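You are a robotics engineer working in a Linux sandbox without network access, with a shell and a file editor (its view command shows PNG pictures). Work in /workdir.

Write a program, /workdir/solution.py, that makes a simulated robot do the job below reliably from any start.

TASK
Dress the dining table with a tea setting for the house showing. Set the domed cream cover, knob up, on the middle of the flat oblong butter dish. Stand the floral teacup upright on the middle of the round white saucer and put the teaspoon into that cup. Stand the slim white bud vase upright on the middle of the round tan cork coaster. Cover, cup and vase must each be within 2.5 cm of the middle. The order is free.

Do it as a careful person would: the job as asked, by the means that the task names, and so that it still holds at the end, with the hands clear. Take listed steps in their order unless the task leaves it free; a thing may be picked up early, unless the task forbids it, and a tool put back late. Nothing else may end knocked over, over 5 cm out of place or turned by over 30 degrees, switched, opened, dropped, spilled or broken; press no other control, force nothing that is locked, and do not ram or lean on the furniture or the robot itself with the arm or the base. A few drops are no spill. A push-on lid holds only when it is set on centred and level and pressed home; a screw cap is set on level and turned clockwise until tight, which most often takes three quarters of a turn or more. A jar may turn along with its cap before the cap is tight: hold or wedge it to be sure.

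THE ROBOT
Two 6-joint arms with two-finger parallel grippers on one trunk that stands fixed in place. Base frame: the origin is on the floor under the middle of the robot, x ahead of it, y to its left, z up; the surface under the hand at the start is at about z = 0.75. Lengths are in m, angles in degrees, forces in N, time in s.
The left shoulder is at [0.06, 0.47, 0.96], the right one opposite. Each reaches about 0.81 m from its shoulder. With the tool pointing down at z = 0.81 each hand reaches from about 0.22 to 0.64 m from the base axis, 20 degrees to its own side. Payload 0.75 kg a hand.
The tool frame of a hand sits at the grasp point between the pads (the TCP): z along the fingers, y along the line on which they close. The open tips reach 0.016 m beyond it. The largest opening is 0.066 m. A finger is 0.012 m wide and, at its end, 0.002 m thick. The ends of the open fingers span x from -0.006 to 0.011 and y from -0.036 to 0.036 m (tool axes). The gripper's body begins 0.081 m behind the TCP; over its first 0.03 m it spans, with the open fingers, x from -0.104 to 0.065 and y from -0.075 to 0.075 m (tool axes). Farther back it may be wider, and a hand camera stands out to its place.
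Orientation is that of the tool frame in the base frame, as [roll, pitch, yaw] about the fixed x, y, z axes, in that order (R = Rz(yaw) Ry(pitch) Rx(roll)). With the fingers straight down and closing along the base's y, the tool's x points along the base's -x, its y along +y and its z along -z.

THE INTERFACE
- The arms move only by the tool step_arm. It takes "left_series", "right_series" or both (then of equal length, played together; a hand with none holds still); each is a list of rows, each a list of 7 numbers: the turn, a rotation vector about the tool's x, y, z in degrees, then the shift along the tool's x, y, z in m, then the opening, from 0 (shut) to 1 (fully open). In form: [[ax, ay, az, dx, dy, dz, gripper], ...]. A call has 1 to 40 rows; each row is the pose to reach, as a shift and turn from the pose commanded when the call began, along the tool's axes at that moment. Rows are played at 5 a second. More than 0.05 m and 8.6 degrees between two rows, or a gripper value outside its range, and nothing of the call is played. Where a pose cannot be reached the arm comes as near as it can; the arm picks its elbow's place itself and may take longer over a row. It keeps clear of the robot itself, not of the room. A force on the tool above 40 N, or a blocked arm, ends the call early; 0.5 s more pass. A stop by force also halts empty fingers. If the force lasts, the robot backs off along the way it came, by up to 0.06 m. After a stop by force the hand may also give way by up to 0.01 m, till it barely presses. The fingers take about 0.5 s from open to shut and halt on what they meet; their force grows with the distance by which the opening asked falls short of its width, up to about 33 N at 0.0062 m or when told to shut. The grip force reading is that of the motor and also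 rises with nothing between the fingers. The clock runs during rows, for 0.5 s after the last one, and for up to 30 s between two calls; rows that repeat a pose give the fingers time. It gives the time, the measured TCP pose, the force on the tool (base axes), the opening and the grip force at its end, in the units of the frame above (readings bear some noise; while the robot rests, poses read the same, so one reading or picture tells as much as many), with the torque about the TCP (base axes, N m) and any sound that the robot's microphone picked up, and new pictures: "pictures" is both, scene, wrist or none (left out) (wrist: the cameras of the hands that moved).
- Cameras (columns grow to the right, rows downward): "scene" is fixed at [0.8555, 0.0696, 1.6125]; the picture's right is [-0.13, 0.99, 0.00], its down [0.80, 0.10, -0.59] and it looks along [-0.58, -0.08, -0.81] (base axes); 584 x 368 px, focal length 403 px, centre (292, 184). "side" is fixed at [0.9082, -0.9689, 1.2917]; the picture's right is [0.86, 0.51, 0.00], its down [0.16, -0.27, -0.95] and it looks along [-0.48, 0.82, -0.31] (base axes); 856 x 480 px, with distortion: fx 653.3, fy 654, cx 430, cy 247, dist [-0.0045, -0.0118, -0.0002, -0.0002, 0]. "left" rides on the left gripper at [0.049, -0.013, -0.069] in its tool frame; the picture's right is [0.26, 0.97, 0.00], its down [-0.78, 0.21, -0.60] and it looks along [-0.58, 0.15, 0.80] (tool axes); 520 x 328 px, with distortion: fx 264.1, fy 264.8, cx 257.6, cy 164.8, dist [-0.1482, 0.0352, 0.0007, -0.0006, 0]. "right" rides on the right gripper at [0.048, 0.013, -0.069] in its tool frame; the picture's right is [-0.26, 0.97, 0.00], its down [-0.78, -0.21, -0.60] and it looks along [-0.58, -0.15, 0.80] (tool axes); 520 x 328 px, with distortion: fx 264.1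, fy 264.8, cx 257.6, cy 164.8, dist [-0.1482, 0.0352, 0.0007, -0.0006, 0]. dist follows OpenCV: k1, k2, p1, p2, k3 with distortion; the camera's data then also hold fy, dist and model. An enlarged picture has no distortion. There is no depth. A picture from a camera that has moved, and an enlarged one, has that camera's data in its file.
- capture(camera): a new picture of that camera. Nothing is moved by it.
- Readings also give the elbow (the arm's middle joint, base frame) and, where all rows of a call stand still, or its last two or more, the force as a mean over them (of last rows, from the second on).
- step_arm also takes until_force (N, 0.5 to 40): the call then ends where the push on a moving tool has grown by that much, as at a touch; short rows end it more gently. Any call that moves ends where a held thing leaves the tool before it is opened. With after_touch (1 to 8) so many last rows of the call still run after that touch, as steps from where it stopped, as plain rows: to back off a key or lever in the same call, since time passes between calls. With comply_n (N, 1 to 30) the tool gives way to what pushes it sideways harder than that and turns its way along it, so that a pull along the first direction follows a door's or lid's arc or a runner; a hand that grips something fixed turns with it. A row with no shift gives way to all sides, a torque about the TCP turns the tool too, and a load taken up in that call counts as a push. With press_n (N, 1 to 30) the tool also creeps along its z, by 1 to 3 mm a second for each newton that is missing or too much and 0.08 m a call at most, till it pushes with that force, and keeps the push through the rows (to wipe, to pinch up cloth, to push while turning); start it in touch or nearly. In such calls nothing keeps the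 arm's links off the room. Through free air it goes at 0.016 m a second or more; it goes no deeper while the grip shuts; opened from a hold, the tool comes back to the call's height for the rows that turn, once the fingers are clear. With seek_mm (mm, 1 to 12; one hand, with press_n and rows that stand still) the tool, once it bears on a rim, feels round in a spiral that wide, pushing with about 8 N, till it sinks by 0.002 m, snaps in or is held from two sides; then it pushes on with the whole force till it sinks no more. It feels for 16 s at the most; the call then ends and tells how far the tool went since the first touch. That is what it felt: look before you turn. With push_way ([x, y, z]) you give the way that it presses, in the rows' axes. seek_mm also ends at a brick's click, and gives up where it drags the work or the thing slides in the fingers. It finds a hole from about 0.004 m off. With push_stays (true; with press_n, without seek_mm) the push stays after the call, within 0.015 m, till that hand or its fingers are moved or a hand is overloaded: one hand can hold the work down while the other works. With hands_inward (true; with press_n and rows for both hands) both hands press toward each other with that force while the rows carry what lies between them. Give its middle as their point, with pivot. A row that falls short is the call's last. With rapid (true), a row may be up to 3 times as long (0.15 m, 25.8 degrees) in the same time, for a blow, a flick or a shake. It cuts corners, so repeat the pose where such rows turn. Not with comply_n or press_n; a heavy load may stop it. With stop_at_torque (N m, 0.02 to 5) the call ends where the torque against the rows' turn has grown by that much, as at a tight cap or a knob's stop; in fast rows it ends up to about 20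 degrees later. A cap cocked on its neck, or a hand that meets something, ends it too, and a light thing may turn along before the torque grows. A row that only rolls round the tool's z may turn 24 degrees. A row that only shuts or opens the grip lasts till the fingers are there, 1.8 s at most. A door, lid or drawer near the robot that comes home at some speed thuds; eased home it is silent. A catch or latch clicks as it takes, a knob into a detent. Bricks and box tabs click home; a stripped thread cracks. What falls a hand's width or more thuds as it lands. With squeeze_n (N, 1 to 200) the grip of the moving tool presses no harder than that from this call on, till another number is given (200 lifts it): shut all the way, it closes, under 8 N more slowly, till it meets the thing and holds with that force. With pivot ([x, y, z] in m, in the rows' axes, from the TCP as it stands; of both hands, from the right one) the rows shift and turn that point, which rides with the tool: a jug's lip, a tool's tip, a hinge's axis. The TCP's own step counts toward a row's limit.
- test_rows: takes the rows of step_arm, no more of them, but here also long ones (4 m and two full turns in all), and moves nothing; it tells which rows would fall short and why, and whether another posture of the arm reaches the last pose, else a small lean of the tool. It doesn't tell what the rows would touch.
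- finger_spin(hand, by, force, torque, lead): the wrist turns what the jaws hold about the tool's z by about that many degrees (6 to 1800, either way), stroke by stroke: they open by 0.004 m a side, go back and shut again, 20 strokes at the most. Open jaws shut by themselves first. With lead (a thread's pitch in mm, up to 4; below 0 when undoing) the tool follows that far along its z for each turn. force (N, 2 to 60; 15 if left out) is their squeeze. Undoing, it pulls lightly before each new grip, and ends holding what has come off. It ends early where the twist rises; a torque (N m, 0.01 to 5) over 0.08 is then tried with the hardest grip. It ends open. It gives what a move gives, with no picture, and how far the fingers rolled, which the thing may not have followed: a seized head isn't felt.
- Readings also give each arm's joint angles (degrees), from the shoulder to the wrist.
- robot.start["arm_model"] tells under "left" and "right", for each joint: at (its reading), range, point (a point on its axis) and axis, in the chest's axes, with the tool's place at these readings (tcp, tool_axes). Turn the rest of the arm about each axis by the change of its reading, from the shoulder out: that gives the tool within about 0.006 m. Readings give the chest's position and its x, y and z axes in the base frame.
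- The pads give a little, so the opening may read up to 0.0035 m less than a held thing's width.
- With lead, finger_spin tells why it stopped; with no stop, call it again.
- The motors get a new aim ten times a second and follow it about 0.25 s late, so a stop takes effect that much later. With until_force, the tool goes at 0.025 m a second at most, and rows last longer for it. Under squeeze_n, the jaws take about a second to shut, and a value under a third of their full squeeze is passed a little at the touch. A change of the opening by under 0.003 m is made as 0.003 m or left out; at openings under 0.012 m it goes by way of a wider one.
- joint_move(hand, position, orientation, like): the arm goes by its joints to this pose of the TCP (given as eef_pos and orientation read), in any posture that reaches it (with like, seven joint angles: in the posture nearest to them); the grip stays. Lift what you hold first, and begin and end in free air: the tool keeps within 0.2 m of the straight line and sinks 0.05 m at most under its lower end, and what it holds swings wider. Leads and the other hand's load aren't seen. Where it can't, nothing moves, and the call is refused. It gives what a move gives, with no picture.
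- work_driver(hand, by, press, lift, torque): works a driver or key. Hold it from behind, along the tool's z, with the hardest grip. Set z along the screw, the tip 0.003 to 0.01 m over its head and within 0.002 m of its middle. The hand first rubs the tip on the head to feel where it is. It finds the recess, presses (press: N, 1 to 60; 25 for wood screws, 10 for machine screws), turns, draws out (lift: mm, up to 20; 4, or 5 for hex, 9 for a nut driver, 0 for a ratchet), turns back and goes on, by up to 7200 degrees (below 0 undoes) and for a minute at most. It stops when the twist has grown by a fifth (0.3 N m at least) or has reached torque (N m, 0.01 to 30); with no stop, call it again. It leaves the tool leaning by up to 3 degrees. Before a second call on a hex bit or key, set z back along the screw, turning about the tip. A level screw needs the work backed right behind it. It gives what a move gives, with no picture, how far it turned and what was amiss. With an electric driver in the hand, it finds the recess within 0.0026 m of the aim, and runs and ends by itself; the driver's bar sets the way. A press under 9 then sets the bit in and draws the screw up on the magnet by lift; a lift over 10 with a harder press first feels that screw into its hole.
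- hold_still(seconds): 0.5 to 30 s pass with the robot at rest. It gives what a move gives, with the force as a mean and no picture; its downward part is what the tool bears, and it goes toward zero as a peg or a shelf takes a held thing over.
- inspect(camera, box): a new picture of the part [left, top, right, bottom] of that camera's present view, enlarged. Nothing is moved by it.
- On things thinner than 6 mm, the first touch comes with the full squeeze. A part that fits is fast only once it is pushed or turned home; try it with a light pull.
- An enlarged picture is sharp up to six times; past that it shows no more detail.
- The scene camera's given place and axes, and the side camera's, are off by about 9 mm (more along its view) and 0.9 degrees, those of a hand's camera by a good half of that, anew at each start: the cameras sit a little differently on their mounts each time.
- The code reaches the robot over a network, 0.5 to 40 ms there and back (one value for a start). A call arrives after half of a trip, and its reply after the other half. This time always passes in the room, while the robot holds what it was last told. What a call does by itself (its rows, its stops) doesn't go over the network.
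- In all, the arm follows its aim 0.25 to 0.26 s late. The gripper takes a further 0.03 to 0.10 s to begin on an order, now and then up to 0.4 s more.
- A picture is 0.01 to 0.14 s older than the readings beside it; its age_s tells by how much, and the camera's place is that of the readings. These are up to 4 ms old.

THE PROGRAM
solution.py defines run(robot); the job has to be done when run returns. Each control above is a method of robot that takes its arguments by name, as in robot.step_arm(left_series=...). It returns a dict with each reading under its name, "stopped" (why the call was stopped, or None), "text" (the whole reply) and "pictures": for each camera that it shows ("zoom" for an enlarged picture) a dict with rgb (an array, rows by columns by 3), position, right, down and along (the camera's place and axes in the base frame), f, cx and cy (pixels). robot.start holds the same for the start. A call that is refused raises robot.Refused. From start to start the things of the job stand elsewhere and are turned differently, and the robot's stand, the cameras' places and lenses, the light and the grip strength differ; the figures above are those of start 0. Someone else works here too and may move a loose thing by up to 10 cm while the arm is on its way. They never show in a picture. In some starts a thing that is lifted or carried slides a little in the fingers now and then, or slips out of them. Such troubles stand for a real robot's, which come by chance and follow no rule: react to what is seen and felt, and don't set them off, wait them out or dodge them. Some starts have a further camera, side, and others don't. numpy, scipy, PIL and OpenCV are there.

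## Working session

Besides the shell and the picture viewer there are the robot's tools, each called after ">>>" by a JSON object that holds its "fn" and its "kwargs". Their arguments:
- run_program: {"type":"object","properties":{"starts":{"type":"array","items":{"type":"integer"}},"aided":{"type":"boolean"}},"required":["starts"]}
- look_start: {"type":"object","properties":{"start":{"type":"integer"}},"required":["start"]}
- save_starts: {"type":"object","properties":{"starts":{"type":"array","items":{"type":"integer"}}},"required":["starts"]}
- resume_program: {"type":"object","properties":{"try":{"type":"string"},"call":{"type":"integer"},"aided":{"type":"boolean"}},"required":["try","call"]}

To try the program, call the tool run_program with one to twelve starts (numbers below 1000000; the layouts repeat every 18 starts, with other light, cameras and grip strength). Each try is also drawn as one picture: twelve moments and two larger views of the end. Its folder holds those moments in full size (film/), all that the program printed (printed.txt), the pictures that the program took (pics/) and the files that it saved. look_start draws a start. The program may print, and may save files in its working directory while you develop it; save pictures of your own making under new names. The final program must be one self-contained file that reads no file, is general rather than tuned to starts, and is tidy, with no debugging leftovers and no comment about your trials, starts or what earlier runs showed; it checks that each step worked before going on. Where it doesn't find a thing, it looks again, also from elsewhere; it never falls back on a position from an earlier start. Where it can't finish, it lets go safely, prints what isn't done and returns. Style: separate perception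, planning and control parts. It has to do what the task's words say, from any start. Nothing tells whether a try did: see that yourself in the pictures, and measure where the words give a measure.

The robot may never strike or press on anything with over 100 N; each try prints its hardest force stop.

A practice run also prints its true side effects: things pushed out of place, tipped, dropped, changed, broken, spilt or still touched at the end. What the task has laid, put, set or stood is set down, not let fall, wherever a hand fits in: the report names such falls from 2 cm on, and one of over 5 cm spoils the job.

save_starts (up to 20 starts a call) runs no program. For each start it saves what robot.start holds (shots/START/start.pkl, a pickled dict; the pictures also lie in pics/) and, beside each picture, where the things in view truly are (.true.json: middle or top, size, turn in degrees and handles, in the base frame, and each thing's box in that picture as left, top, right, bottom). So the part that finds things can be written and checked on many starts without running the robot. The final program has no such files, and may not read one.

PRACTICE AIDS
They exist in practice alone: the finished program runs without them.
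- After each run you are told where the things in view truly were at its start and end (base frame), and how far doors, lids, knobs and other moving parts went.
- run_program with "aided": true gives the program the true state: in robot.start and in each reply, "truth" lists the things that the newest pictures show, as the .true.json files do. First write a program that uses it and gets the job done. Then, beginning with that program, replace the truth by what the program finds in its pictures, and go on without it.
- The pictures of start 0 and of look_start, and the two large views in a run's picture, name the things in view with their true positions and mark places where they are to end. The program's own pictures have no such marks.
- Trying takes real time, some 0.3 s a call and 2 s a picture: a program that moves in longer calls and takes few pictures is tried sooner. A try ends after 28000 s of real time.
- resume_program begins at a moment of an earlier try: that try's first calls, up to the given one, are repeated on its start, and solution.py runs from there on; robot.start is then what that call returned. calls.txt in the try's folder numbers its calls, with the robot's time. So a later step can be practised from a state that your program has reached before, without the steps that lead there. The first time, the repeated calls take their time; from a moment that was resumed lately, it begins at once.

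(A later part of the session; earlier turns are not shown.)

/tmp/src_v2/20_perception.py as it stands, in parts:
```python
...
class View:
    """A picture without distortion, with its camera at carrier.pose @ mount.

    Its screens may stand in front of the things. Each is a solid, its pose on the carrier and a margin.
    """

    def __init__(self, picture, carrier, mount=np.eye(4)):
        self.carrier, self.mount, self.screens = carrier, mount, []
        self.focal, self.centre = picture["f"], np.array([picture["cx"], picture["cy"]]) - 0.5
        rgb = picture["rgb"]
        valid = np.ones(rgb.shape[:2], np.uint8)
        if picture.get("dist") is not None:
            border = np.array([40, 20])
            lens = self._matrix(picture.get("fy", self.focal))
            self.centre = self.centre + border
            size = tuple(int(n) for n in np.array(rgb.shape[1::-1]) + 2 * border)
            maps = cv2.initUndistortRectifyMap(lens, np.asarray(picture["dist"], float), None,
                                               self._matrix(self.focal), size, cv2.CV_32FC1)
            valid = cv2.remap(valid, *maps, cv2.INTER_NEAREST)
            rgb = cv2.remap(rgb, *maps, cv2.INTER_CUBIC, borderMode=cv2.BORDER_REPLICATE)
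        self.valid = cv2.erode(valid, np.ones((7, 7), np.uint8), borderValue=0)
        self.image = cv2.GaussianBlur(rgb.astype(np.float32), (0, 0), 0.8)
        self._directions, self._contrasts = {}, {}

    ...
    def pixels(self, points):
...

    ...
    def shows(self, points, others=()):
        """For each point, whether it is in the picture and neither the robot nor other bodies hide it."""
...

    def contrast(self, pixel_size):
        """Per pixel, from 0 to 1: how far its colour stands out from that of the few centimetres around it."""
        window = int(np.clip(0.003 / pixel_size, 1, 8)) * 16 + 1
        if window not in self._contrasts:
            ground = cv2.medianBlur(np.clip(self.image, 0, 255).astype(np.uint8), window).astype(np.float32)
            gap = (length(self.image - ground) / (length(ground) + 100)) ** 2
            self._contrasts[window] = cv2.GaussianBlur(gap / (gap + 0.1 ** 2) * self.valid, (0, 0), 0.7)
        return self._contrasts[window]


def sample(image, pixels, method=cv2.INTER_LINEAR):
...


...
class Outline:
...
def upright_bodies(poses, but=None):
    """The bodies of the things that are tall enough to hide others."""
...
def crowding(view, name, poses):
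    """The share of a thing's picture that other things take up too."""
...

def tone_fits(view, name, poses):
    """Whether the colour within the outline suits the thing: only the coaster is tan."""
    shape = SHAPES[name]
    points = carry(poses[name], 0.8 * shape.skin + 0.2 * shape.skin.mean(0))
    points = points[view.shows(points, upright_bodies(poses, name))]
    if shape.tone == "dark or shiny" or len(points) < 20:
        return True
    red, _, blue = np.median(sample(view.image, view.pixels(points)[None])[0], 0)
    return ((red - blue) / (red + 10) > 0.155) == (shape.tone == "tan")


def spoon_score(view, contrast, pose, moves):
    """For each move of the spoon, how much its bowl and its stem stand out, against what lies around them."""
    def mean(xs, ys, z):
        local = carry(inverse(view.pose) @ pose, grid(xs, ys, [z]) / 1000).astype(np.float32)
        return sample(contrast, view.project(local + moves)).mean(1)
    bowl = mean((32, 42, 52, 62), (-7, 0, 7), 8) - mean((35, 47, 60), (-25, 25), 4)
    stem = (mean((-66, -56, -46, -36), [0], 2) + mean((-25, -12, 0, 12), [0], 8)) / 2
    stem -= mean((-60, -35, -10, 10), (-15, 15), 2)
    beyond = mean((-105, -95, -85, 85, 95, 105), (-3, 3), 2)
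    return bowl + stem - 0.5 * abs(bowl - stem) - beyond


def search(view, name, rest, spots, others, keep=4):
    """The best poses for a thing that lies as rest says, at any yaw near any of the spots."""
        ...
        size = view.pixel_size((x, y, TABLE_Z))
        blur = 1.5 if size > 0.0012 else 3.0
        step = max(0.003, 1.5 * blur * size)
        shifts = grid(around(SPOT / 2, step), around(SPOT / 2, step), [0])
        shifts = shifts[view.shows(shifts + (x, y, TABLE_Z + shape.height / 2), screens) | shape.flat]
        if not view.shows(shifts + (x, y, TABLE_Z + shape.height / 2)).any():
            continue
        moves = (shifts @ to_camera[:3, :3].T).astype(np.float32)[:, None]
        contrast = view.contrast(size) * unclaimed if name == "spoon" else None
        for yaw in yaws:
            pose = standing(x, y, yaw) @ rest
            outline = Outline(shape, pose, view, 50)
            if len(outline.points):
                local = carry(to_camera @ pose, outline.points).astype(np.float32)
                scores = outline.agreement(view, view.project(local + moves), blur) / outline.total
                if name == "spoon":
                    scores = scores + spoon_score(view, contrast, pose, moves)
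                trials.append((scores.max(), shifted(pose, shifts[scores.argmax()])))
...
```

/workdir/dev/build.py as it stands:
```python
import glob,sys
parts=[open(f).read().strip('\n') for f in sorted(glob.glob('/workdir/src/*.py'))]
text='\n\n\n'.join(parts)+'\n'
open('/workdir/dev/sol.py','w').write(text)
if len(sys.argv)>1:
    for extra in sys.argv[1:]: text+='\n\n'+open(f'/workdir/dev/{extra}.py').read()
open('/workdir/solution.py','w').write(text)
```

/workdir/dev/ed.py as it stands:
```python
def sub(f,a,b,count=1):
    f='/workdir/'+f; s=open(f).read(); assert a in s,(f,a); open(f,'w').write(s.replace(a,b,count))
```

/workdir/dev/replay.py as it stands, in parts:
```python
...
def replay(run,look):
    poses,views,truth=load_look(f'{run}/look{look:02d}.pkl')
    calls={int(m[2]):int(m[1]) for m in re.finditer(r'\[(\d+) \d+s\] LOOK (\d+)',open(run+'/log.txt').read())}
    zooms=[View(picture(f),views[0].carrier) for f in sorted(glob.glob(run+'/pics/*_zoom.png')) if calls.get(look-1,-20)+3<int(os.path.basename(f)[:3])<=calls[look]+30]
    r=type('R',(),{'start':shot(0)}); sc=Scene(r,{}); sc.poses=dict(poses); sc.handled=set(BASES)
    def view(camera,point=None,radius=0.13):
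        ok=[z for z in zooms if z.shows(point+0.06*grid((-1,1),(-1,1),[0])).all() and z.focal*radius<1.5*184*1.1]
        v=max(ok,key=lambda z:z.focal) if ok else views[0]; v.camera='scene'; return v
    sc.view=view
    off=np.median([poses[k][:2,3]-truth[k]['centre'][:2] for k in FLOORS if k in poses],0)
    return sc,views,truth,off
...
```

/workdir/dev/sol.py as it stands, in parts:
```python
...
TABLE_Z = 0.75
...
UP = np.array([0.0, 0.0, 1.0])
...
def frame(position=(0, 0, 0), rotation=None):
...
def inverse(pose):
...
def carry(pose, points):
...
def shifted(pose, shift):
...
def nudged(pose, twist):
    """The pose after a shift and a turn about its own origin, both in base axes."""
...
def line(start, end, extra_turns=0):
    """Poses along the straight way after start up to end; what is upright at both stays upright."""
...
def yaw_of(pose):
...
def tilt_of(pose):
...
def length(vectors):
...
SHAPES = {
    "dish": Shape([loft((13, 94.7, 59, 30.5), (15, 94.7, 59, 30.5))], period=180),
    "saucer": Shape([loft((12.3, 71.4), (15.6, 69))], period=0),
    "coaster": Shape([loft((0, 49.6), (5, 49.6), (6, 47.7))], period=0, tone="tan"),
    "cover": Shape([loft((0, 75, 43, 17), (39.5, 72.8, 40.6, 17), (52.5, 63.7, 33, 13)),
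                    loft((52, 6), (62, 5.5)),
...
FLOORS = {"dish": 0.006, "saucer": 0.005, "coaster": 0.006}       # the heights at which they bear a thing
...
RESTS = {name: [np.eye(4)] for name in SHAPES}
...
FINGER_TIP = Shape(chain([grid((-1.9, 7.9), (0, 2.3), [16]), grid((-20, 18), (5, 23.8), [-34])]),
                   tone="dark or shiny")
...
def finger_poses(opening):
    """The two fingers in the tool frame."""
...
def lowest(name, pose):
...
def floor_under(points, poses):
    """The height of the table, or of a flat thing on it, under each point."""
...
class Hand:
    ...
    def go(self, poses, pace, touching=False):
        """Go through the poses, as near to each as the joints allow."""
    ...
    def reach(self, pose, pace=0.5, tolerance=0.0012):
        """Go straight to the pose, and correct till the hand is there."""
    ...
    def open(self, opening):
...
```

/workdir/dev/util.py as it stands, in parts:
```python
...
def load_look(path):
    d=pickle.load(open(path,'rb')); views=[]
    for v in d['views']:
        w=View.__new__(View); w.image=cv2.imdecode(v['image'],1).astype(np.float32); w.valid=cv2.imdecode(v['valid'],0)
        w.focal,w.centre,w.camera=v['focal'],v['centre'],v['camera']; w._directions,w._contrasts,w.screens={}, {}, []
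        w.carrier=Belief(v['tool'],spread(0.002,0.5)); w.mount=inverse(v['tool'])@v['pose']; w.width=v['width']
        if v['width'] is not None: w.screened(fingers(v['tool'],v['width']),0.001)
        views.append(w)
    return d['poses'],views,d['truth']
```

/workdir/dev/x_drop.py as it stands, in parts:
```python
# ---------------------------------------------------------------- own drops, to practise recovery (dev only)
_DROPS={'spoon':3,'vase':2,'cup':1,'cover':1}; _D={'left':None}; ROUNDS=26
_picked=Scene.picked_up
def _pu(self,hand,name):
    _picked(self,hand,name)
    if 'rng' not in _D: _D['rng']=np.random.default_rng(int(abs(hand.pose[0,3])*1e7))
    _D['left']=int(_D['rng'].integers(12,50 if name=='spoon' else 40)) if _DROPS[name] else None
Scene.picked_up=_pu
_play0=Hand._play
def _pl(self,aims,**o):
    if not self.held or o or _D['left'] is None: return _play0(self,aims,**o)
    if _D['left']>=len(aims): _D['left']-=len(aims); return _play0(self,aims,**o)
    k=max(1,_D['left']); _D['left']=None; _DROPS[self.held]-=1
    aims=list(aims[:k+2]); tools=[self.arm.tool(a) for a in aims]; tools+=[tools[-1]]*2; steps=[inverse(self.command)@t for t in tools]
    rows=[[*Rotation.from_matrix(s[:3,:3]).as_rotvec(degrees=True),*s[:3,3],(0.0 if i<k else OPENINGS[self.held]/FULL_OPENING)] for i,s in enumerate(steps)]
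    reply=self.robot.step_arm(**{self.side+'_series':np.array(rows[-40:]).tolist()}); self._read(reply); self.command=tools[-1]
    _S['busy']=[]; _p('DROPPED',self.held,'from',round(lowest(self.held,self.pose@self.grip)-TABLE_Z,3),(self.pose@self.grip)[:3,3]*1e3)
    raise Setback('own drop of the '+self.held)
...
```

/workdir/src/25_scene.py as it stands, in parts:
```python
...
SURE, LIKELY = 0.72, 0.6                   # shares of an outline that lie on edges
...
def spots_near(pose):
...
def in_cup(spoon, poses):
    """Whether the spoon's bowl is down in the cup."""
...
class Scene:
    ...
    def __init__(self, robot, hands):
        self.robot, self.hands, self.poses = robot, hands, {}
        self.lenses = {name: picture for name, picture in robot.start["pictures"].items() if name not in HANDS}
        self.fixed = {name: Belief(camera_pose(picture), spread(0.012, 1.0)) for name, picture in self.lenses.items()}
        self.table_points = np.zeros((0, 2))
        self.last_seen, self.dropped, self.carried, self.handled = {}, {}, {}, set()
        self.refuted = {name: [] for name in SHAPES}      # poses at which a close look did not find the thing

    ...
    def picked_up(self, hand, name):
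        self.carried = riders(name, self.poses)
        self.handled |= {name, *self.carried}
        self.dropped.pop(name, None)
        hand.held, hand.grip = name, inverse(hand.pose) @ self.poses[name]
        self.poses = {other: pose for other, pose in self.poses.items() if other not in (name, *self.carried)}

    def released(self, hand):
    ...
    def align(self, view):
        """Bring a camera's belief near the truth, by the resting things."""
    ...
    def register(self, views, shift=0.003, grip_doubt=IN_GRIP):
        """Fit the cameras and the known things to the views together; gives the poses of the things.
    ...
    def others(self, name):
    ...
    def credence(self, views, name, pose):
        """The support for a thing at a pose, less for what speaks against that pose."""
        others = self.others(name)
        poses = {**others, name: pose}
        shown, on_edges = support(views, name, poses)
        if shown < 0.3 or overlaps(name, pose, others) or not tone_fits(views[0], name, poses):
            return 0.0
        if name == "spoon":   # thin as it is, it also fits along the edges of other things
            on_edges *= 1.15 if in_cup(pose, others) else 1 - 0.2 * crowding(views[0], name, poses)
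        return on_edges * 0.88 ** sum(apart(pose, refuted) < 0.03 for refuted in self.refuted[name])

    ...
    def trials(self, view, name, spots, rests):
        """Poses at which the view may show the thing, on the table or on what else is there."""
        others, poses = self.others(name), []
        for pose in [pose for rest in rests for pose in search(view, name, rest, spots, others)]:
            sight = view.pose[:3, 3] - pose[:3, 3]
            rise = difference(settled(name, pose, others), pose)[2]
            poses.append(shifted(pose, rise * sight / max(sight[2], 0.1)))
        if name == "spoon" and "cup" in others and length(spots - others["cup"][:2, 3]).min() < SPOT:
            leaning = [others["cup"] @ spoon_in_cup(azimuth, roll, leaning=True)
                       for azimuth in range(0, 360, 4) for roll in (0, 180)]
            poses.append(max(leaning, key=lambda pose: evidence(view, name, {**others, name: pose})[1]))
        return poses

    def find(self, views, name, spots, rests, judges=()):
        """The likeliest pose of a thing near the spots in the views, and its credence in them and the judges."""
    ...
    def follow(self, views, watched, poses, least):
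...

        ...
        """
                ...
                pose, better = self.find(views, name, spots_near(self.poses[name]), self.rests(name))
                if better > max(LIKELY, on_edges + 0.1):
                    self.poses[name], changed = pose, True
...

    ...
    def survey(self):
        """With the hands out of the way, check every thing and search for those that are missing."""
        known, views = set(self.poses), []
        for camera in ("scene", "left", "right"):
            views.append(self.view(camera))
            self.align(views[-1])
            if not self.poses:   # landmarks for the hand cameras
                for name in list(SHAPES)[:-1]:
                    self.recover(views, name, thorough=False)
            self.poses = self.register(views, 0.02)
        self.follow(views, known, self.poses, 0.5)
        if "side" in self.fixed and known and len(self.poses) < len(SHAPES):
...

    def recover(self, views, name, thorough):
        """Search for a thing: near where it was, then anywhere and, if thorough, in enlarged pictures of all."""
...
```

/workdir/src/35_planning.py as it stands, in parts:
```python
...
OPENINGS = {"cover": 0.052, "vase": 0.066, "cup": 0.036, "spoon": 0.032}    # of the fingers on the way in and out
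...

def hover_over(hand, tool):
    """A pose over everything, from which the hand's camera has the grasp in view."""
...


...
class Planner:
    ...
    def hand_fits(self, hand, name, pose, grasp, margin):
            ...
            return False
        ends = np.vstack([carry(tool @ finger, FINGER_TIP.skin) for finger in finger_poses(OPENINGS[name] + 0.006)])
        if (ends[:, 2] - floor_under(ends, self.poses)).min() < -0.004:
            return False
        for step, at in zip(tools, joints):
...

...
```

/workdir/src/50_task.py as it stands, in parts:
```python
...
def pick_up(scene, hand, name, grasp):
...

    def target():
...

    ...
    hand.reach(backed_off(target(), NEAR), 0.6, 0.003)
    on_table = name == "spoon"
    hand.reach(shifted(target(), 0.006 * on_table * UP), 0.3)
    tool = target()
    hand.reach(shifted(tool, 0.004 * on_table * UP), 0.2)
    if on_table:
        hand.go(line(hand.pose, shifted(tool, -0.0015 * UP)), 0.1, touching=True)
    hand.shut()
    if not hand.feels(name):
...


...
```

View /tmp/m.png

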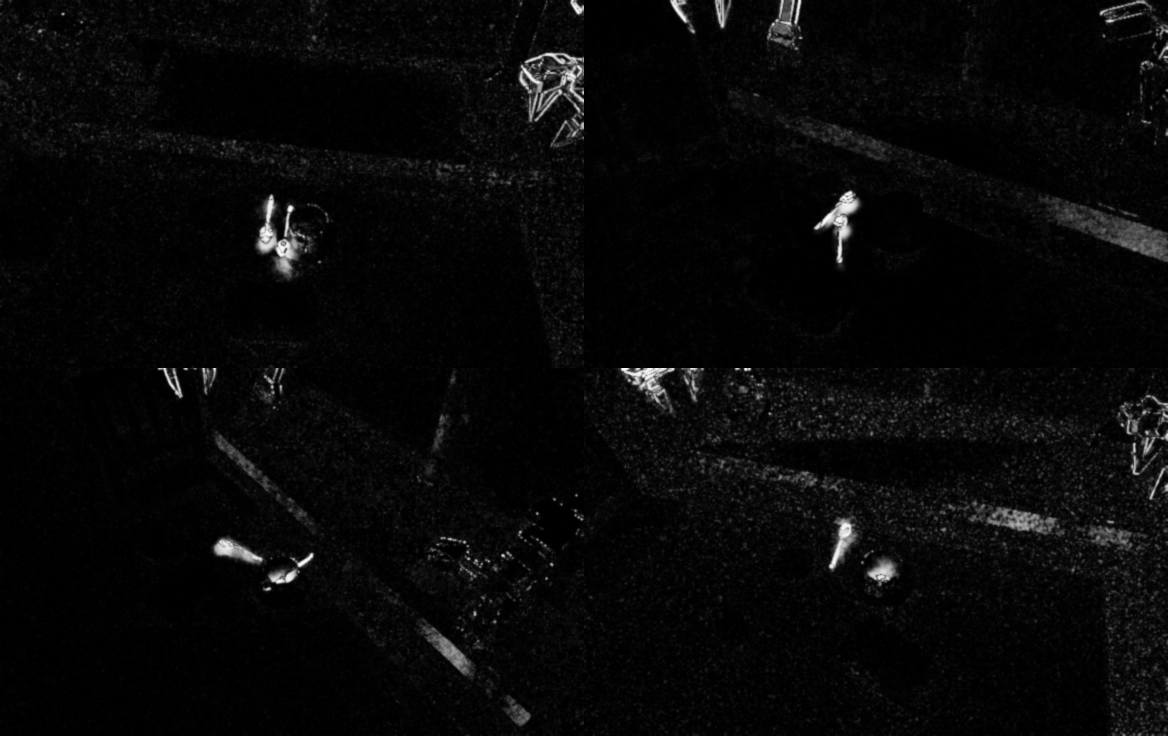

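```bash
cd /workdir && python3 - <<'E'
import sys; sys.path.insert(0,'dev')
from ed import sub
f='src/20_perception.py'
sub(f,'''    Its screens may stand in front of the things. Each is a solid, its pose on the carrier and a margin.
    """
''','''    Its screens may stand in front of the things. Each is a solid, its pose on the carrier and a margin.
    Its change, if it has one, is the contrast with an earlier picture of the same fixed camera.
    """
''')
sub(f,'self.carrier, self.mount, self.screens = carrier, mount, []','self.carrier, self.mount, self.screens, self.change = carrier, mount, [], None')
sub(f,'''    def contrast(self, pixel_size):
        """Per pixel, from 0 to 1: how far its colour stands out from that of the few centimetres around it."""
''','''    def contrast_with(self, ground):
        """Per pixel, from 0 to 1: how far its colour stands out from that in another image."""
        gap = (length(self.image - ground) / (length(ground) + 100)) ** 2
        return cv2.GaussianBlur(gap / (gap + 0.1 ** 2) * self.valid, (0, 0), 0.7)

    def contrast(self, pixel_size):
        """The contrast of each pixel with the few centimetres around it."""
''')
sub(f,'''            ground = cv2.medianBlur(np.clip(self.image, 0, 255).astype(np.uint8), window).astype(np.float32)
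            gap = (length(self.image - ground) / (length(ground) + 100)) ** 2
            self._contrasts[window] = cv2.GaussianBlur(gap / (gap + 0.1 ** 2) * self.valid, (0, 0), 0.7)
''','''            ground = cv2.medianBlur(np.clip(self.image, 0, 255).astype(np.uint8), window)
            self._contrasts[window] = self.contrast_with(ground.astype(np.float32))
''')
sub(f,'''def spoon_score(view, contrast, pose, moves):''','''def spoon_score(view, contrast, pose, moves=np.zeros((1, 1, 3), np.float32)):''')
sub(f,'''        contrast = view.contrast(size) * unclaimed if name == "spoon" else None
''','''        contrast = view.contrast(size) * unclaimed if name == "spoon" and view.change is None else view.change
''')
f='src/25_scene.py'
sub(f,'''        if name == "spoon":   # thin as it is, it also fits along the edges of other things
            on_edges *= 1.15 if in_cup(pose, others) else 1 - 0.2 * crowding(views[0], name, poses)
''','''        if name == "spoon" and in_cup(pose, others):   # it mirrors the cup, and stands out less
            on_edges *= 1.15
        elif name == "spoon":   # thin as it is, it also fits along the edges of other things, but those are not new
            new = 0 if self.overview.change is None else spoon_score(self.overview, self.overview.change, pose)[0]
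            on_edges *= np.interp(new, (0.2, 0.8), (1 - 0.2 * crowding(views[0], name, poses), 1.2))
''')
sub(f,'''        for pose in [pose for rest in rests for pose in search(view, name, rest, spots, others)]:
''','''        avoided = {other: at for other, at in others.items() if other not in FLOORS or name not in self.handled}
        for pose in [pose for rest in rests for pose in search(view, name, rest, spots, avoided)]:
''')
sub(f,'''        self.refuted = {''','''        self.overview = self.before_spoon = None          # the scene camera's last survey; that before the spoon left
        self.refuted = {''')
sub(f,'''        self.dropped.pop(name, None)
''','''        self.dropped.pop(name, None)
        if name == "spoon":
            self.before_spoon, self.overview.change = self.overview.image, None
''')
sub(f,'''        known, views = set(self.poses), []
        for camera in ("scene", "left", "right"):
            views.append(self.view(camera))
            self.align(views[-1])
            if not self.poses:   # landmarks for the hand cameras
                for name in list(SHAPES)[:-1]:
                    self.recover(views, name, thorough=False)
            self.poses = self.register(views, 0.02)
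''','''        known, self.overview, views = set(self.poses), self.view("scene"), []
        if self.before_spoon is not None:
            self.overview.change = self.overview.contrast_with(self.before_spoon)
        for view in (self.overview, self.view("left"), self.view("right")):
            views.append(view)
            self.align(view)
            if not self.poses:   # landmarks for the hand cameras
                for name in [name for name in SHAPES if name != "spoon"]:
                    self.recover(views, name, thorough=False)
            self.poses = self.register(views, 0.02)
''')
sub('dev/util.py','w._directions,w._contrasts,w.screens={}, {}, []','w._directions,w._contrasts,w.screens,w.change={}, {}, [],None')
E
python3 dev/build.py x_debug x_drop; cd dev; export OMP_NUM_THREADS=1; cat > t_drops.py <<'E'
from replay import *
for run in sys.argv[1:]:
    log=open(run+'/log.txt').read().split('\n')
    surveys=[(i,int(re.search(r'LOOK (\d+)',l)[1])) for i,l in enumerate(log) if re.search(r'LOOK \d+ dis:\S+/\S+/',l)]
    for d in [i for i,l in enumerate(log) if 'DROPPED spoon' in l]:
        a=[n for i,n in surveys if i<d][-1]; b=[n for i,n in surveys if i>d][0]
        sc,views,truth,off=replay(run,b); sc.overview=views[0]; views[0].change=views[0].contrast_with(load_look(f'{run}/look{a:02d}.pkl')[1][0].image)
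        sc.poses.pop('spoon',None); t=truth['spoon']; at=np.array(re.findall(r'-?[\d.]+',log[d].split('[')[-1]),float)/1e3; t0=time.time()
        P,c=sc.find(views,'spoon',spots_near(frame(at)),RESTS['spoon'])
        print(run[-11:],b,t['centre'],t['yaw'],t['tilt'],'->',*(() if P is None else ((carry(P,(0,0,.0068))-t['centre']-[*off,0])*1e3,round(yaw_of(P)),round(tilt_of(P)),f'{c:.2f} new {spoon_score(views[0],views[0].change,P)[0]:.2f}',in_cup(P,sc.poses))),f'{time.time()-t0:.0f}s')
E
python3 t_drops.py ../runs/012_start*
```

```text
/012_start0 25 [0.351, -0.053, 0.757] 3.0 3 -> [ 0.6 -0.6  0.2] 4 0 0.77 new 1.05 False 10s
/012_start0 30 [0.385, -0.004, 0.768] -1.0 175 -> [-0.3  0.3  3.6] -2 1 0.48 new 0.30 False 9s
/012_start1 32 [0.448, 0.018, 0.811] -166.0 48 -> [ 1.1  2.8 -0.1] -173 51 0.63 new 0.35 True 10s
/012_start2 32 [0.365, -0.168, 0.757] -64.0 18 -> [-0.6 -1.8  0.2] -66 0 0.79 new 0.70 False 9s
/012_start2 37 [0.32, 0.011, 0.811] -21.0 52 -> [-0.6 -2.2 -4.4] -23 52 0.87 new 0.54 True 8s
/012_start4 25 [0.442, 0.008, 0.757] -146.0 13 -> [2.1 1.9 0.2] -144 0 0.72 new 0.56 False 10s
```

```bash
cd /workdir && python3 - <<'E'
import sys; sys.path.insert(0,'dev')
from ed import sub
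f='src/20_perception.py'
sub(f,'''def spoon_score(view, contrast, pose, moves=np.zeros((1, 1, 3), np.float32)):''','''def spoon_score(view, contrast, pose, moves):''')
s=open(f).read()
a=s.index('def tone_fits'); b=s.index('def spoon_score')
s=s[:a]+'''def within_outline(view, image, name, poses):
    """Samples of an image of the view's size, from where it shows the thing."""
    skin = SHAPES[name].skin
    points = carry(poses[name], 0.8 * skin + 0.2 * skin.mean(0))
    return sample(image, view.pixels(points[view.shows(points, upright_bodies(poses, name))])[None])[0]


def tone_fits(view, name, poses):
    """Whether the colour within the outline suits the thing: only the coaster is tan."""
    colours = within_outline(view, view.image, name, poses)
    if SHAPES[name].tone == "dark or shiny" or len(colours) < 20:
        return True
    red, _, blue = np.median(colours, 0)
    return ((red - blue) / (red + 10) > 0.155) == (SHAPES[name].tone == "tan")


def novelty(view, name, poses):
    """How much the view has changed within the thing's outline, from 0 to 1."""
    changes = [] if view.change is None else within_outline(view, view.change, name, poses)
    return np.mean(changes) if len(changes) else 0.0


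'''+s[b:]
open(f,'w').write(s)
f='src/25_scene.py'
sub(f,'''            new = 0 if self.overview.change is None else spoon_score(self.overview, self.overview.change, pose)[0]
            on_edges *= np.interp(new, (0.2, 0.8), (1 - 0.2 * crowding(views[0], name, poses), 1.2))
''','''            crowded = 1 - 0.2 * crowding(views[0], name, poses)
            on_edges *= np.interp(novelty(self.overview, name, poses), (0.3, 0.65), (crowded, 1.2))
''')
sub(f,'''                if better > max(LIKELY, on_edges + 0.1):''','''                if better > max(LIKELY, on_edges + 0.1, self.credence(views, name, poses[name]) + 0.1):''')
f='src/35_planning.py'
sub(f,'''        ends = np.vstack([carry(tool @ finger, FINGER_TIP.skin) for finger in finger_poses(OPENINGS[name] + 0.006)])
        if (ends[:, 2] - floor_under(ends, self.poses)).min() < -0.004:
''','''        if room_below(tool, OPENINGS[name] + 0.006, self.poses) < -0.004:
''')
sub(f,'''def hover_over(''','''def room_below(tool, opening, poses):
    """How far the fingers are over the table, or over a flat thing."""
    points = np.vstack([carry(tool @ finger, FINGER_TIP.skin) for finger in finger_poses(opening)])
    return (points[:, 2] - floor_under(points, poses)).min()


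def hover_over(''')
f='src/50_task.py'
sub(f,'''    on_table = name == "spoon"
    hand.reach(shifted(target(), 0.006 * on_table * UP), 0.3)
    tool = target()
    hand.reach(shifted(tool, 0.004 * on_table * UP), 0.2)
    if on_table:
        hand.go(line(hand.pose, shifted(tool, -0.0015 * UP)), 0.1, touching=True)
''','''    flat = SHAPES[name].flat
    hand.reach(shifted(target(), 0.006 * flat * UP), 0.3)
    tool = target()
    hand.reach(shifted(tool, 0.004 * flat * UP), 0.2)
    if flat:   # the fingertips go down to what it lies on
        drop = np.clip(room_below(tool, 0.01, scene.poses), 0, 0.012) + 0.0015
        hand.go(line(hand.pose, shifted(tool, -drop * UP)), 0.1, touching=True)
''')
sub('dev/t_drops.py','spoon_score(views[0],views[0].change,P)[0]',"novelty(views[0],\"spoon\",{**sc.poses,\"spoon\":P})")
s=open('dev/x_drop.py').read()
s=s.replace("""_DROPS={'spoon':3,'vase':2,'cup':1,'cover':1}""","""_DROPS={'spoon':4,'vase':2,'cup':0,'cover':0}""").replace("integers(12,50 if name=='spoon' else 40)","integers(9,24)")
open('dev/x_drop.py','w').write(s)
E
python3 dev/build.py x_debug x_drop; cd dev; export OMP_NUM_THREADS=1; python3 t_drops.py ../runs/012_start*
```

```text
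/012_start0 25 [0.351, -0.053, 0.757] 3.0 3 -> [ 0.6 -0.6  0.2] 4 0 0.77 new 0.84 False 9s
/012_start0 30 [0.385, -0.004, 0.768] -1.0 175 -> [-0.3  0.3  3.6] -2 1 0.67 new 0.68 False 8s
/012_start1 32 [0.448, 0.018, 0.811] -166.0 48 -> [ 1.1  2.8 -0.1] -173 51 0.63 new 0.61 True 11s
/012_start2 32 [0.365, -0.168, 0.757] -64.0 18 -> [-0.6 -1.8  0.2] -66 0 0.81 new 0.71 False 11s
/012_start2 37 [0.32, 0.011, 0.811] -21.0 52 -> [-0.6 -2.2 -4.4] -23 52 0.87 new 0.73 True 10s
/012_start4 25 [0.442, 0.008, 0.757] -146.0 13 -> [2.1 1.9 0.2] -144 0 0.78 new 0.68 False 10s
```

```bash
cd /workdir && python3 - <<'E'
import sys; sys.path.insert(0,'dev')
from ed import sub
sub('src/25_scene.py','(0.3, 0.65)','(0.25, 0.55)')
s=open('dev/x_drop.py').read()
s=s.replace("'vase':2","'vase':1")
s=s.replace("""    aims=list(aims[:k+2]);""","""    if self.held=='vase':
        _play0(self,aims[:k]); held,self.held=self.held,None; T=self.pose@self.grip; a=_D['rng'].uniform(0,6.3)
        G=nudged(T,[0,0,0,0.5*np.cos(a),0.5*np.sin(a),0]); G=shifted(G,(TABLE_Z+0.004-lowest('vase',G))*UP)
        self.go(line(self.pose,G@inverse(self.grip)),0.5); self.held=held; aims=[self.joints+self.sag]*3; k=1
    aims=list(aims[:k+2]);""")
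open('dev/x_drop.py','w').write(s)
E
python3 dev/build.py x_debug x_drop
```

```text
(no output)
```

>>> {"fn": "run_program", "kwargs": {"starts": [3,5,10,11], "aided": true}}

```text
start 3: the program ran to its end; ended at 876 s after 451 calls; force stops 0; side effects: none; picture: runs/013_start3/film.png
truly, at the start (base frame, m): butter dish lid middle [0.529, 0.281, 0.787], turned 90.0 degrees; butter dish top [0.54, 0.031, 0.756], turned 90.0 degrees; floral teacup middle [0.329, 0.23, 0.783], turned 0.0 degrees; saucer top [0.378, 0.059, 0.755], turned -3.0 degrees; teaspoon middle [0.37, -0.049, 0.757], turned 0.0 degrees; bud vase middle [0.472, -0.234, 0.825], turned -177.0 degrees; coaster top [0.27, -0.177, 0.756], turned 97.0 degrees; coaster middle [0.27, -0.177, 0.753], turned 97.0 degrees; gold-rimmed saucer middle [0.378, 0.059, 0.759], turned -3.0 degrees; butter dish middle [0.54, 0.031, 0.758], turned 90.0 degrees
truly, at the end (base frame, m): butter dish lid middle [0.543, 0.029, 0.794], turned 90.0 degrees; floral teacup middle [0.388, 0.062, 0.788], turned -3.0 degrees; saucer top [0.379, 0.063, 0.755], turned -3.0 degrees; teaspoon middle [0.345, 0.07, 0.813], turned -16.0 degrees; bud vase middle [0.268, -0.178, 0.831], turned -81.0 degrees; coaster top [0.27, -0.177, 0.756], turned 97.0 degrees; coaster middle [0.27, -0.177, 0.753], turned 97.0 degrees
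own drop of the spoon
the spoon has slipped from the fingers
own drop of the spoon
the spoon has slipped from the fingers
own drop of the spoon
the spoon has slipped from the fingers
own drop of the vase
the vase has slipped from the fingers
the vase is not in the fingers as it was
the vase is not in the fingers as it was
the vase is not in the fingers as it was
the vase is not in the fingers as it was
the vase is not in the fingers as it was
the vase is not in the fingers as it was
the vase is not in the fingers as it was
the vase is not in the fingers as it was
the spoon is not in the fingers as it was
own drop of the spoon
the spoon has slipped from the fingers
the vase is not in the fingers as it was
the vase is not in the fingers as it was
the vase is not in the fingers as it was
the vase is not in the fingers as it was
the vase is not in the fingers as it was
the vase is not in the fingers as it was
the vase is not in the fingers as it was
the vase is not in the fingers as it was
the vase is not in the fingers as it was
done: set the cover on the butter dish
done: stand the cup on the saucer
done: put the spoon into the cup
done: stand the vase on the coaster
end: cover 4 cup 5 spoon 44 vase 2
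looks 96 cpu 212

start 5: the program ran to its end; ended at 2139 s after 1086 calls; force stops 0; side effects: none; picture: runs/013_start5/film.png
truly, at the start (base frame, m): butter dish lid middle [0.537, 0.227, 0.787], turned 90.0 degrees; butter dish top [0.568, -0.087, 0.756], turned 98.0 degrees; floral teacup middle [0.378, 0.209, 0.783], turned 0.0 degrees; saucer top [0.327, 0.008, 0.755], turned 141.0 degrees; teaspoon middle [0.37, -0.152, 0.757], turned 0.0 degrees; bud vase middle [0.519, -0.273, 0.825], turned 120.0 degrees; coaster top [0.311, -0.293, 0.756], turned -179.0 degrees; gold-rimmed saucer middle [0.327, 0.008, 0.759], turned 141.0 degrees; coaster middle [0.311, -0.293, 0.753], turned -179.0 degrees; butter dish middle [0.568, -0.087, 0.758], turned 98.0 degrees
truly, at the end (base frame, m): butter dish lid middle [0.568, -0.087, 0.794], turned 99.0 degrees; floral teacup middle [0.342, 0.019, 0.788], turned -8.0 degrees; saucer top [0.332, 0.019, 0.755], turned 133.0 degrees; teaspoon middle [0.408, -0.047, 0.757], turned 5.0 degrees; bud vase middle [0.309, -0.287, 0.831], turned -150.0 degrees; coaster top [0.311, -0.293, 0.756], turned -179.0 degrees; coaster middle [0.311, -0.293, 0.753], turned -179.0 degrees; gold-rimmed saucer middle [0.332, 0.019, 0.759], turned 133.0 degrees
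own drop of the spoon
the spoon has slipped from the fingers
the fingers missed the spoon
the table has changed on the way to the spoon
own drop of the vase
the vase has slipped from the fingers
the vase is not in the fingers as it was
the table has changed on the way to the spoon
the table has changed on the way to the spoon
the table has changed on the way to the spoon
the table has changed on the way to the spoon
the table has changed on the way to the spoon
the table has changed on the way to the spoon
the table has changed on the way to the spoon
the table has changed on the way to the spoon
done: set the cover on the butter dish
done: stand the cup on the saucer
NOT done: put the spoon into the cup
done: stand the vase on the coaster
end: cover 0 cup 5 spoon 93 vase 6
looks 104 cpu 1600

start 10: the program ran to its end; ended at 740 s after 398 calls; force stops 0; side effects: none; picture: runs/013_start10/film.png
truly, at the start (base frame, m): butter dish lid middle [0.634, 0.251, 0.787], turned 90.0 degrees; butter dish top [0.59, 0.041, 0.756], turned 90.0 degrees; floral teacup middle [0.457, 0.249, 0.783], turned 0.0 degrees; saucer top [0.366, 0.062, 0.755], turned 147.0 degrees; teaspoon middle [0.348, -0.109, 0.757], turned -148.0 degrees; bud vase middle [0.588, -0.134, 0.825], turned -85.0 degrees; coaster top [0.404, -0.251, 0.756], turned -140.0 degrees; coaster middle [0.404, -0.251, 0.753], turned -140.0 degrees; gold-rimmed saucer middle [0.366, 0.062, 0.759], turned 147.0 degrees; butter dish middle [0.59, 0.041, 0.758], turned 90.0 degrees
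truly, at the end (base frame, m): butter dish lid middle [0.592, 0.04, 0.794], turned 90.0 degrees; floral teacup middle [0.375, 0.067, 0.788], turned 13.0 degrees; saucer top [0.366, 0.062, 0.755], turned 147.0 degrees; teaspoon middle [0.376, 0.089, 0.81], turned -124.0 degrees; bud vase middle [0.402, -0.252, 0.831], turned -60.0 degrees; coaster top [0.404, -0.251, 0.756], turned -140.0 degrees; coaster middle [0.404, -0.251, 0.753], turned -140.0 degrees
the table has changed on the way to the cup
own drop of the spoon
the spoon has slipped from the fingers
own drop of the spoon
the spoon has slipped from the fingers
own drop of the spoon
the spoon has slipped from the fingers
own drop of the vase
the vase has slipped from the fingers
own drop of the spoon
the spoon has slipped from the fingers
done: set the cover on the butter dish
done: stand the cup on the saucer
done: put the spoon into the cup
done: stand the vase on the coaster
end: cover 2 cup 5 spoon 22 vase 2
looks 77 cpu 220

start 11: the program ran to its end; ended at 1423 s after 698 calls; force stops 0; side effects: none; picture: runs/013_start11/film.png
truly, at the start (base frame, m): butter dish lid middle [0.562, 0.286, 0.787], turned 90.0 degrees; butter dish top [0.59, -0.02, 0.756], turned 90.0 degrees; floral teacup middle [0.332, 0.23, 0.783], turned 0.0 degrees; saucer top [0.338, 0.027, 0.755], turned 65.0 degrees; teaspoon middle [0.42, -0.1, 0.757], turned 0.0 degrees; bud vase middle [0.508, -0.289, 0.825], turned 77.0 degrees; coaster top [0.379, -0.3, 0.756], turned -12.0 degrees; gold-rimmed saucer middle [0.338, 0.027, 0.759], turned 65.0 degrees; coaster middle [0.379, -0.3, 0.753], turned -12.0 degrees; butter dish middle [0.59, -0.02, 0.758], turned 90.0 degrees
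truly, at the end (base frame, m): butter dish lid middle [0.591, -0.023, 0.794], turned 91.0 degrees; floral teacup middle [0.344, 0.036, 0.788], turned 59.0 degrees; saucer top [0.338, 0.027, 0.755], turned 65.0 degrees; teaspoon middle [0.272, -0.06, 0.749], turned -7.0 degrees; bud vase middle [0.379, -0.3, 0.831], turned 87.0 degrees; coaster top [0.379, -0.3, 0.756], turned -12.0 degrees; coaster middle [0.379, -0.3, 0.753], turned -12.0 degrees
the table has changed on the way with the cover
the cover is not in the fingers as it was
the cover is not in the fingers as it was
the cover is not in the fingers as it was
the table has changed on the way with the cover
own drop of the spoon
the spoon has slipped from the fingers
own drop of the spoon
the spoon has slipped from the fingers
own drop of the spoon
the spoon has slipped from the fingers
own drop of the vase
the vase has slipped from the fingers
the vase is not in the fingers as it was
own drop of the spoon
the spoon has slipped from the fingers
the table has changed on the way to the spoon
the left hand does not get where it is sent
the left hand does not get where it is sent
done: set the cover on the butter dish
done: stand the cup on the saucer
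NOT done: put the spoon into the cup
done: stand the vase on the coaster
end: cover 3 cup 4 spoon 120 vase 0
looks 102 cpu 867
```

```bash
cd /workdir; echo == 11; sed -n 28,75p runs/013_start11/log.txt | grep -v "reach\|corr.*w 5" | cut -c1-175
```

```text
== 11
[24 65s] LOOK 5 dis:98/91 sau:98/- coa:92/83 vas:90/87 cup:92/- spo:81/84 cov:99/74
[24 65s]     left corr [ 0.1  0.1  0.1 -0.  -0.   0.1] w 22.1 grip [ 0.6 -0.3  0.1] [-0.4  0.6  0.2] tilt 1.0
[24 65s]     err [ 4.9  2.2 -0. ] cov[-0.6 -0.4 -0.5]t1
[24 65s] safest_path heights 3 3 3 3 3 3 3 3 4 5 5 5 5 5 5 5 4 4 4 4 4 3 cpu 0.5
[27 74s] find vase spots 4 -> [ 532. -291.  750.] 0.75 cpu 0.1
[27 74s] LOOK 6 dis:98/- sau:-/- coa:-/- vas:-/75 cup:-/- spo:-/- cov:55/86
[27 74s]     left corr [14.7 -2.2 -2.   0.1 -0.3  0.6] w 22.1 grip [ 0.1 -2.   1.8] [0.3 0.7 1. ] tilt 2.5
[27 74s]     err [5.2 2.  0. ] vas[19.3 -3.4  0. ] cov[16.2 -2.3 -1.4]t1
[27 74s] SETBACK in bring the table has changed on the way with the cover
[28 77s] shut width 22.1 z 851.7 cpu 0.0
[31 79s] LOOK 7 dis:99/- sau:98/- coa:96/- vas:33/92 cup:91/- spo:-/- cov:66/84
[31 79s]     left corr [ 1.  -0.1 -0.1 -0.2  0.2 -0.1] w 22.1 grip [ 0.6 -0.2  0.8] [-0.6  0.   1.2] tilt 1.9
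[31 79s]     err [ 5.2  2.  -0. ] vas[19.3 -2.4 -0. ] cov[18.  -2.6 -2. ]t1
[31 79s] safest_path heights 3 3 3 3 cpu 0.5
[34 82s] LOOK 8 dis:94/- sau:-/- coa:-/- vas:-/93 cup:-/- spo:-/- cov:29/88
[34 82s]     left corr [ 0.1  0.4  0.1 -0.1  0.   0. ] w 22.1 grip [-1.1  0.9 -1.6] [ 1.2 -0.5 -2.6] tilt 0.7
[34 82s]     err [ 5.2  2.  -0. ] vas[19.  -2.6 -0. ] cov[15.4 -1.  -1.2]t2
[34 82s] SETBACK in check_hold the cover is not in the fingers as it was
[34 82s] SETBACK in bring the cover is not in the fingers as it was
[35 84s] shut width 22.1 z 856.4 cpu 0.0
[37 84s] LOOK 9 dis:95/- sau:99/- coa:98/- vas:33/92 cup:91/- spo:-/- cov:34/88
[37 84s]     left corr [-0.1  0.3  0.1  0.1  0.  -0.1] w 22.1 grip [ 0.  -0.1  0. ] [-0.2 -0.1  0.2] tilt 0.6
[37 84s]     err [5.2 2.  0. ] vas[18.1 -2.6  0. ] cov[15.3 -0.9 -0.9]t2
[37 84s] SETBACK in check_hold the cover is not in the fingers as it was
[38 87s] shut width 22.1 z 856.7 cpu 0.0
[40 87s] LOOK 10 dis:95/- sau:99/- coa:98/- vas:32/92 cup:92/- spo:-/- cov:35/84
[40 87s]     left corr [-0.5  0.2  0.1  0.   0.  -0.2] w 22.1 grip [-0.1  0.1 -0.3] [-0.  -0.  -0.2] tilt 0.8
[40 87s]     err [5.2 2.  0. ] vas[16.4 -1.7  0. ] cov[14.7 -0.5 -1.4]t2
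[40 87s] SETBACK in check_hold the cover is not in the fingers as it was
[41 90s] shut width 22.1 z 857.2 cpu 0.0
[41 90s] safest_path heights 3 4 4 4 4 4 5 5 5 5 5 5 5 4 3 3 3 3 3 3 3 2 cpu 0.5
[43 100s] put_back ok cpu 0.5
[44 101s] open width 52.1 z 821.4 cpu 0.0
[44 101s] deliver ok cpu 7.1
[49 109s] LOOK 11 dis:98/93/98 sau:98/92/98 coa:90/98/97 vas:90/76/92 cup:92/90/78 spo:82/55/82 cov:99/98/93
[49 109s]     left corr [-3.1  8.3  1.5  0.2 -0.8  0.3] w 66.0
[49 109s]     right corr [ 0.6 -0.4  0.5 -0.  -0.  -0. ] w 66.0
[49 109s]     err [5.3 1.7 0. ] 
[49 109s] plan cover left goal [595. -18. 756.] tilt 50 q [-38.  18.  37. -39.  31.  49.] cpu 0.1
[52 116s] LOOK 12 dis:98/91 sau:99/- coa:90/95 vas:90/84 cup:90/- spo:83/90 cov:99/98
[52 116s]     err [5.2 1.8 0. ] 
[56 121s] LOOK 13 dis:98/87 sau:98/- coa:91/91 vas:90/86 cup:96/- spo:79/88 cov:99/98
[56 121s]     err [5.2 1.6 0. ] 
[60 126s] LOOK 14 dis:98/84 sau:98/- coa:93/87 vas:90/82 cup:92/- spo:82/89 cov:99/80
```

```bash
cd /workdir && echo == 5; n=$(grep -n "DROPPED spoon" runs/013_start5/log.txt | head -1 | cut -d: -f1); sed -n "$n,\$p" runs/013_start5/log.txt | grep -v "reach\|corr\|None 0.00" | cut -c1-165 | head -44
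```

```text
== 5
[152 253s] DROPPED spoon from 0.06 [426.1 -31.4 830.1]
[152 253s] SETBACK in bring own drop of the spoon
[152 253s] SETBACK in deliver the spoon has slipped from the fingers
[162 262s] find spoon spots 4 -> [412. -44. 757.] 0.67 cpu 10.8
[164 262s] find spoon spots 4 -> [498. -13. 756.] 0.52 cpu 3.4
[168 262s] find spoon spots 45 -> [411. -43. 757.] 0.67 cpu 43.6
[168 262s] LOOK 30 dis:92/94/91/88 sau:81/98/91/92 coa:93/87/97/86 vas:87/92/87/88 cov:80/81/87/94 cup:71/79/77/83 spo:33/63/60/74
[168 262s]     err [ 2.1  8.5 -0. ] spo[-2.3  2.3 -1.5]t14
[168 262s] plan spoon right goal [294.  37. 810.] tilt 45 q [51. 29. 53. 46. 75. 67.] cpu 0.1
[175 315s] find spoon spots 4 -> [412. -47. 758.] 0.69 cpu 4.9
[175 315s] LOOK 31 dis:93/96 sau:78/84 coa:91/89 vas:86/- cov:83/83 cup:74/- spo:38/69
[175 315s]     err [ 1.8  8.5 -0. ] spo[-1.   2.3 -1.6]t14
[182 324s] find spoon spots 4 -> [412. -47. 759.] 0.67 cpu 6.2
[182 324s] LOOK 32 dis:92/98 sau:77/95 coa:-/- vas:86/- cov:82/98 cup:73/- spo:43/61
[182 324s]     err [ 2.2  9.3 -0. ] spo[ 0.   1.1 -1.7]t14
[189 336s] find spoon spots 4 -> [411. -47. 758.] 0.81 cpu 5.4
[189 336s] LOOK 33 dis:92/- sau:91/- coa:-/- vas:86/- cov:72/- cup:73/- spo:56/86
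[189 336s]     err [ 2.2  6.9 -0. ] spo[ 0.3 -0.6 -3.1]t14
[191 346s] MOVED spoon [0.409, -0.059, 0.765] -> [0.407, -0.063, 0.757] yaw -1.0 3.0 tilt 18
[193 350s] MOVED cup [0.343, 0.007, 0.789] -> [0.346, 0.003, 0.793] yaw -12.0 -6.0 tilt 12
[193 350s] MOVED saucer [0.331, 0.01, 0.76] -> [0.331, 0.007, 0.767] yaw 134.0 140.0 tilt 12
[194 352s] MOVED cup [0.346, 0.003, 0.793] -> [0.348, -0.001, 0.788] yaw -6.0 -23.0 tilt 0
[194 352s] MOVED spoon [0.407, -0.063, 0.757] -> [0.408, -0.047, 0.757] yaw 3.0 5.0 tilt 18
[194 352s] MOVED saucer [0.331, 0.007, 0.767] -> [0.336, 0.011, 0.759] yaw 140.0 128.0 tilt 0
[194 352s] shut width 0.0 z 773.8 cpu 0.0
[194 352s] SETBACK in pick_up the fingers missed the spoon
[195 353s] MOVED cup [0.348, -0.001, 0.788] -> [0.347, 0.005, 0.788] yaw -23.0 -22.0 tilt 0
[195 353s] MOVED saucer [0.336, 0.011, 0.759] -> [0.332, 0.019, 0.759] yaw 128.0 133.0 tilt 0
[195 353s] open width 30.0 z 774.0 cpu 0.0
[204 363s] find spoon spots 4 -> [405. -40. 750.] 0.63 cpu 8.0
[209 363s] find spoon spots 4 -> [408. -39. 750.] 0.67 cpu 10.5
[211 363s] find spoon spots 4 -> [503.  -2. 757.] 0.49 cpu 3.1
[214 363s] find spoon spots 45 -> [408. -40. 750.] 0.67 cpu 40.2
[214 363s] LOOK 34 dis:92/96/90/88 sau:81/93/93/95 coa:92/86/98/86 vas:87/92/87/88 cov:80/81/85/94 cup:73/82/78/87 spo:41/63/64/67
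[214 363s]     err [ 1.8  7.9 -0. ] spo[0.7 0.  0.2]t18
[214 363s] plan cup right goal [331.  27. 755.] tilt 10 q [56. 40. 68.  7. 54. 43.] cpu 0.0
[217 424s] LOOK 35 dis:94/94 sau:82/90 coa:93/95 vas:86/- cov:85/90 cup:73/85 spo:42/59
[217 424s]     err [2.  7.9 0. ] spo[0.6 0.  0.2]t18
[221 428s] LOOK 36 dis:95/96 sau:84/93 coa:94/- vas:86/- cov:83/88 cup:76/94 spo:43/75
[221 428s]     err [ 2.3  7.3 -0. ] spo[1.5 0.  0.2]t18
[224 432s] LOOK 37 dis:95/95 sau:83/96 coa:86/- vas:86/- cov:80/87 cup:71/93 spo:44/72
[224 432s]     err [ 2.6  7.1 -0. ] cov[-2.8  1.5 -1.3] spo[ 2.4 -0.   0.2]t18
[230 441s] shut width 2.7 z 814.8 cpu 0.0
[230 441s] pick_up ok cpu 2.1
```

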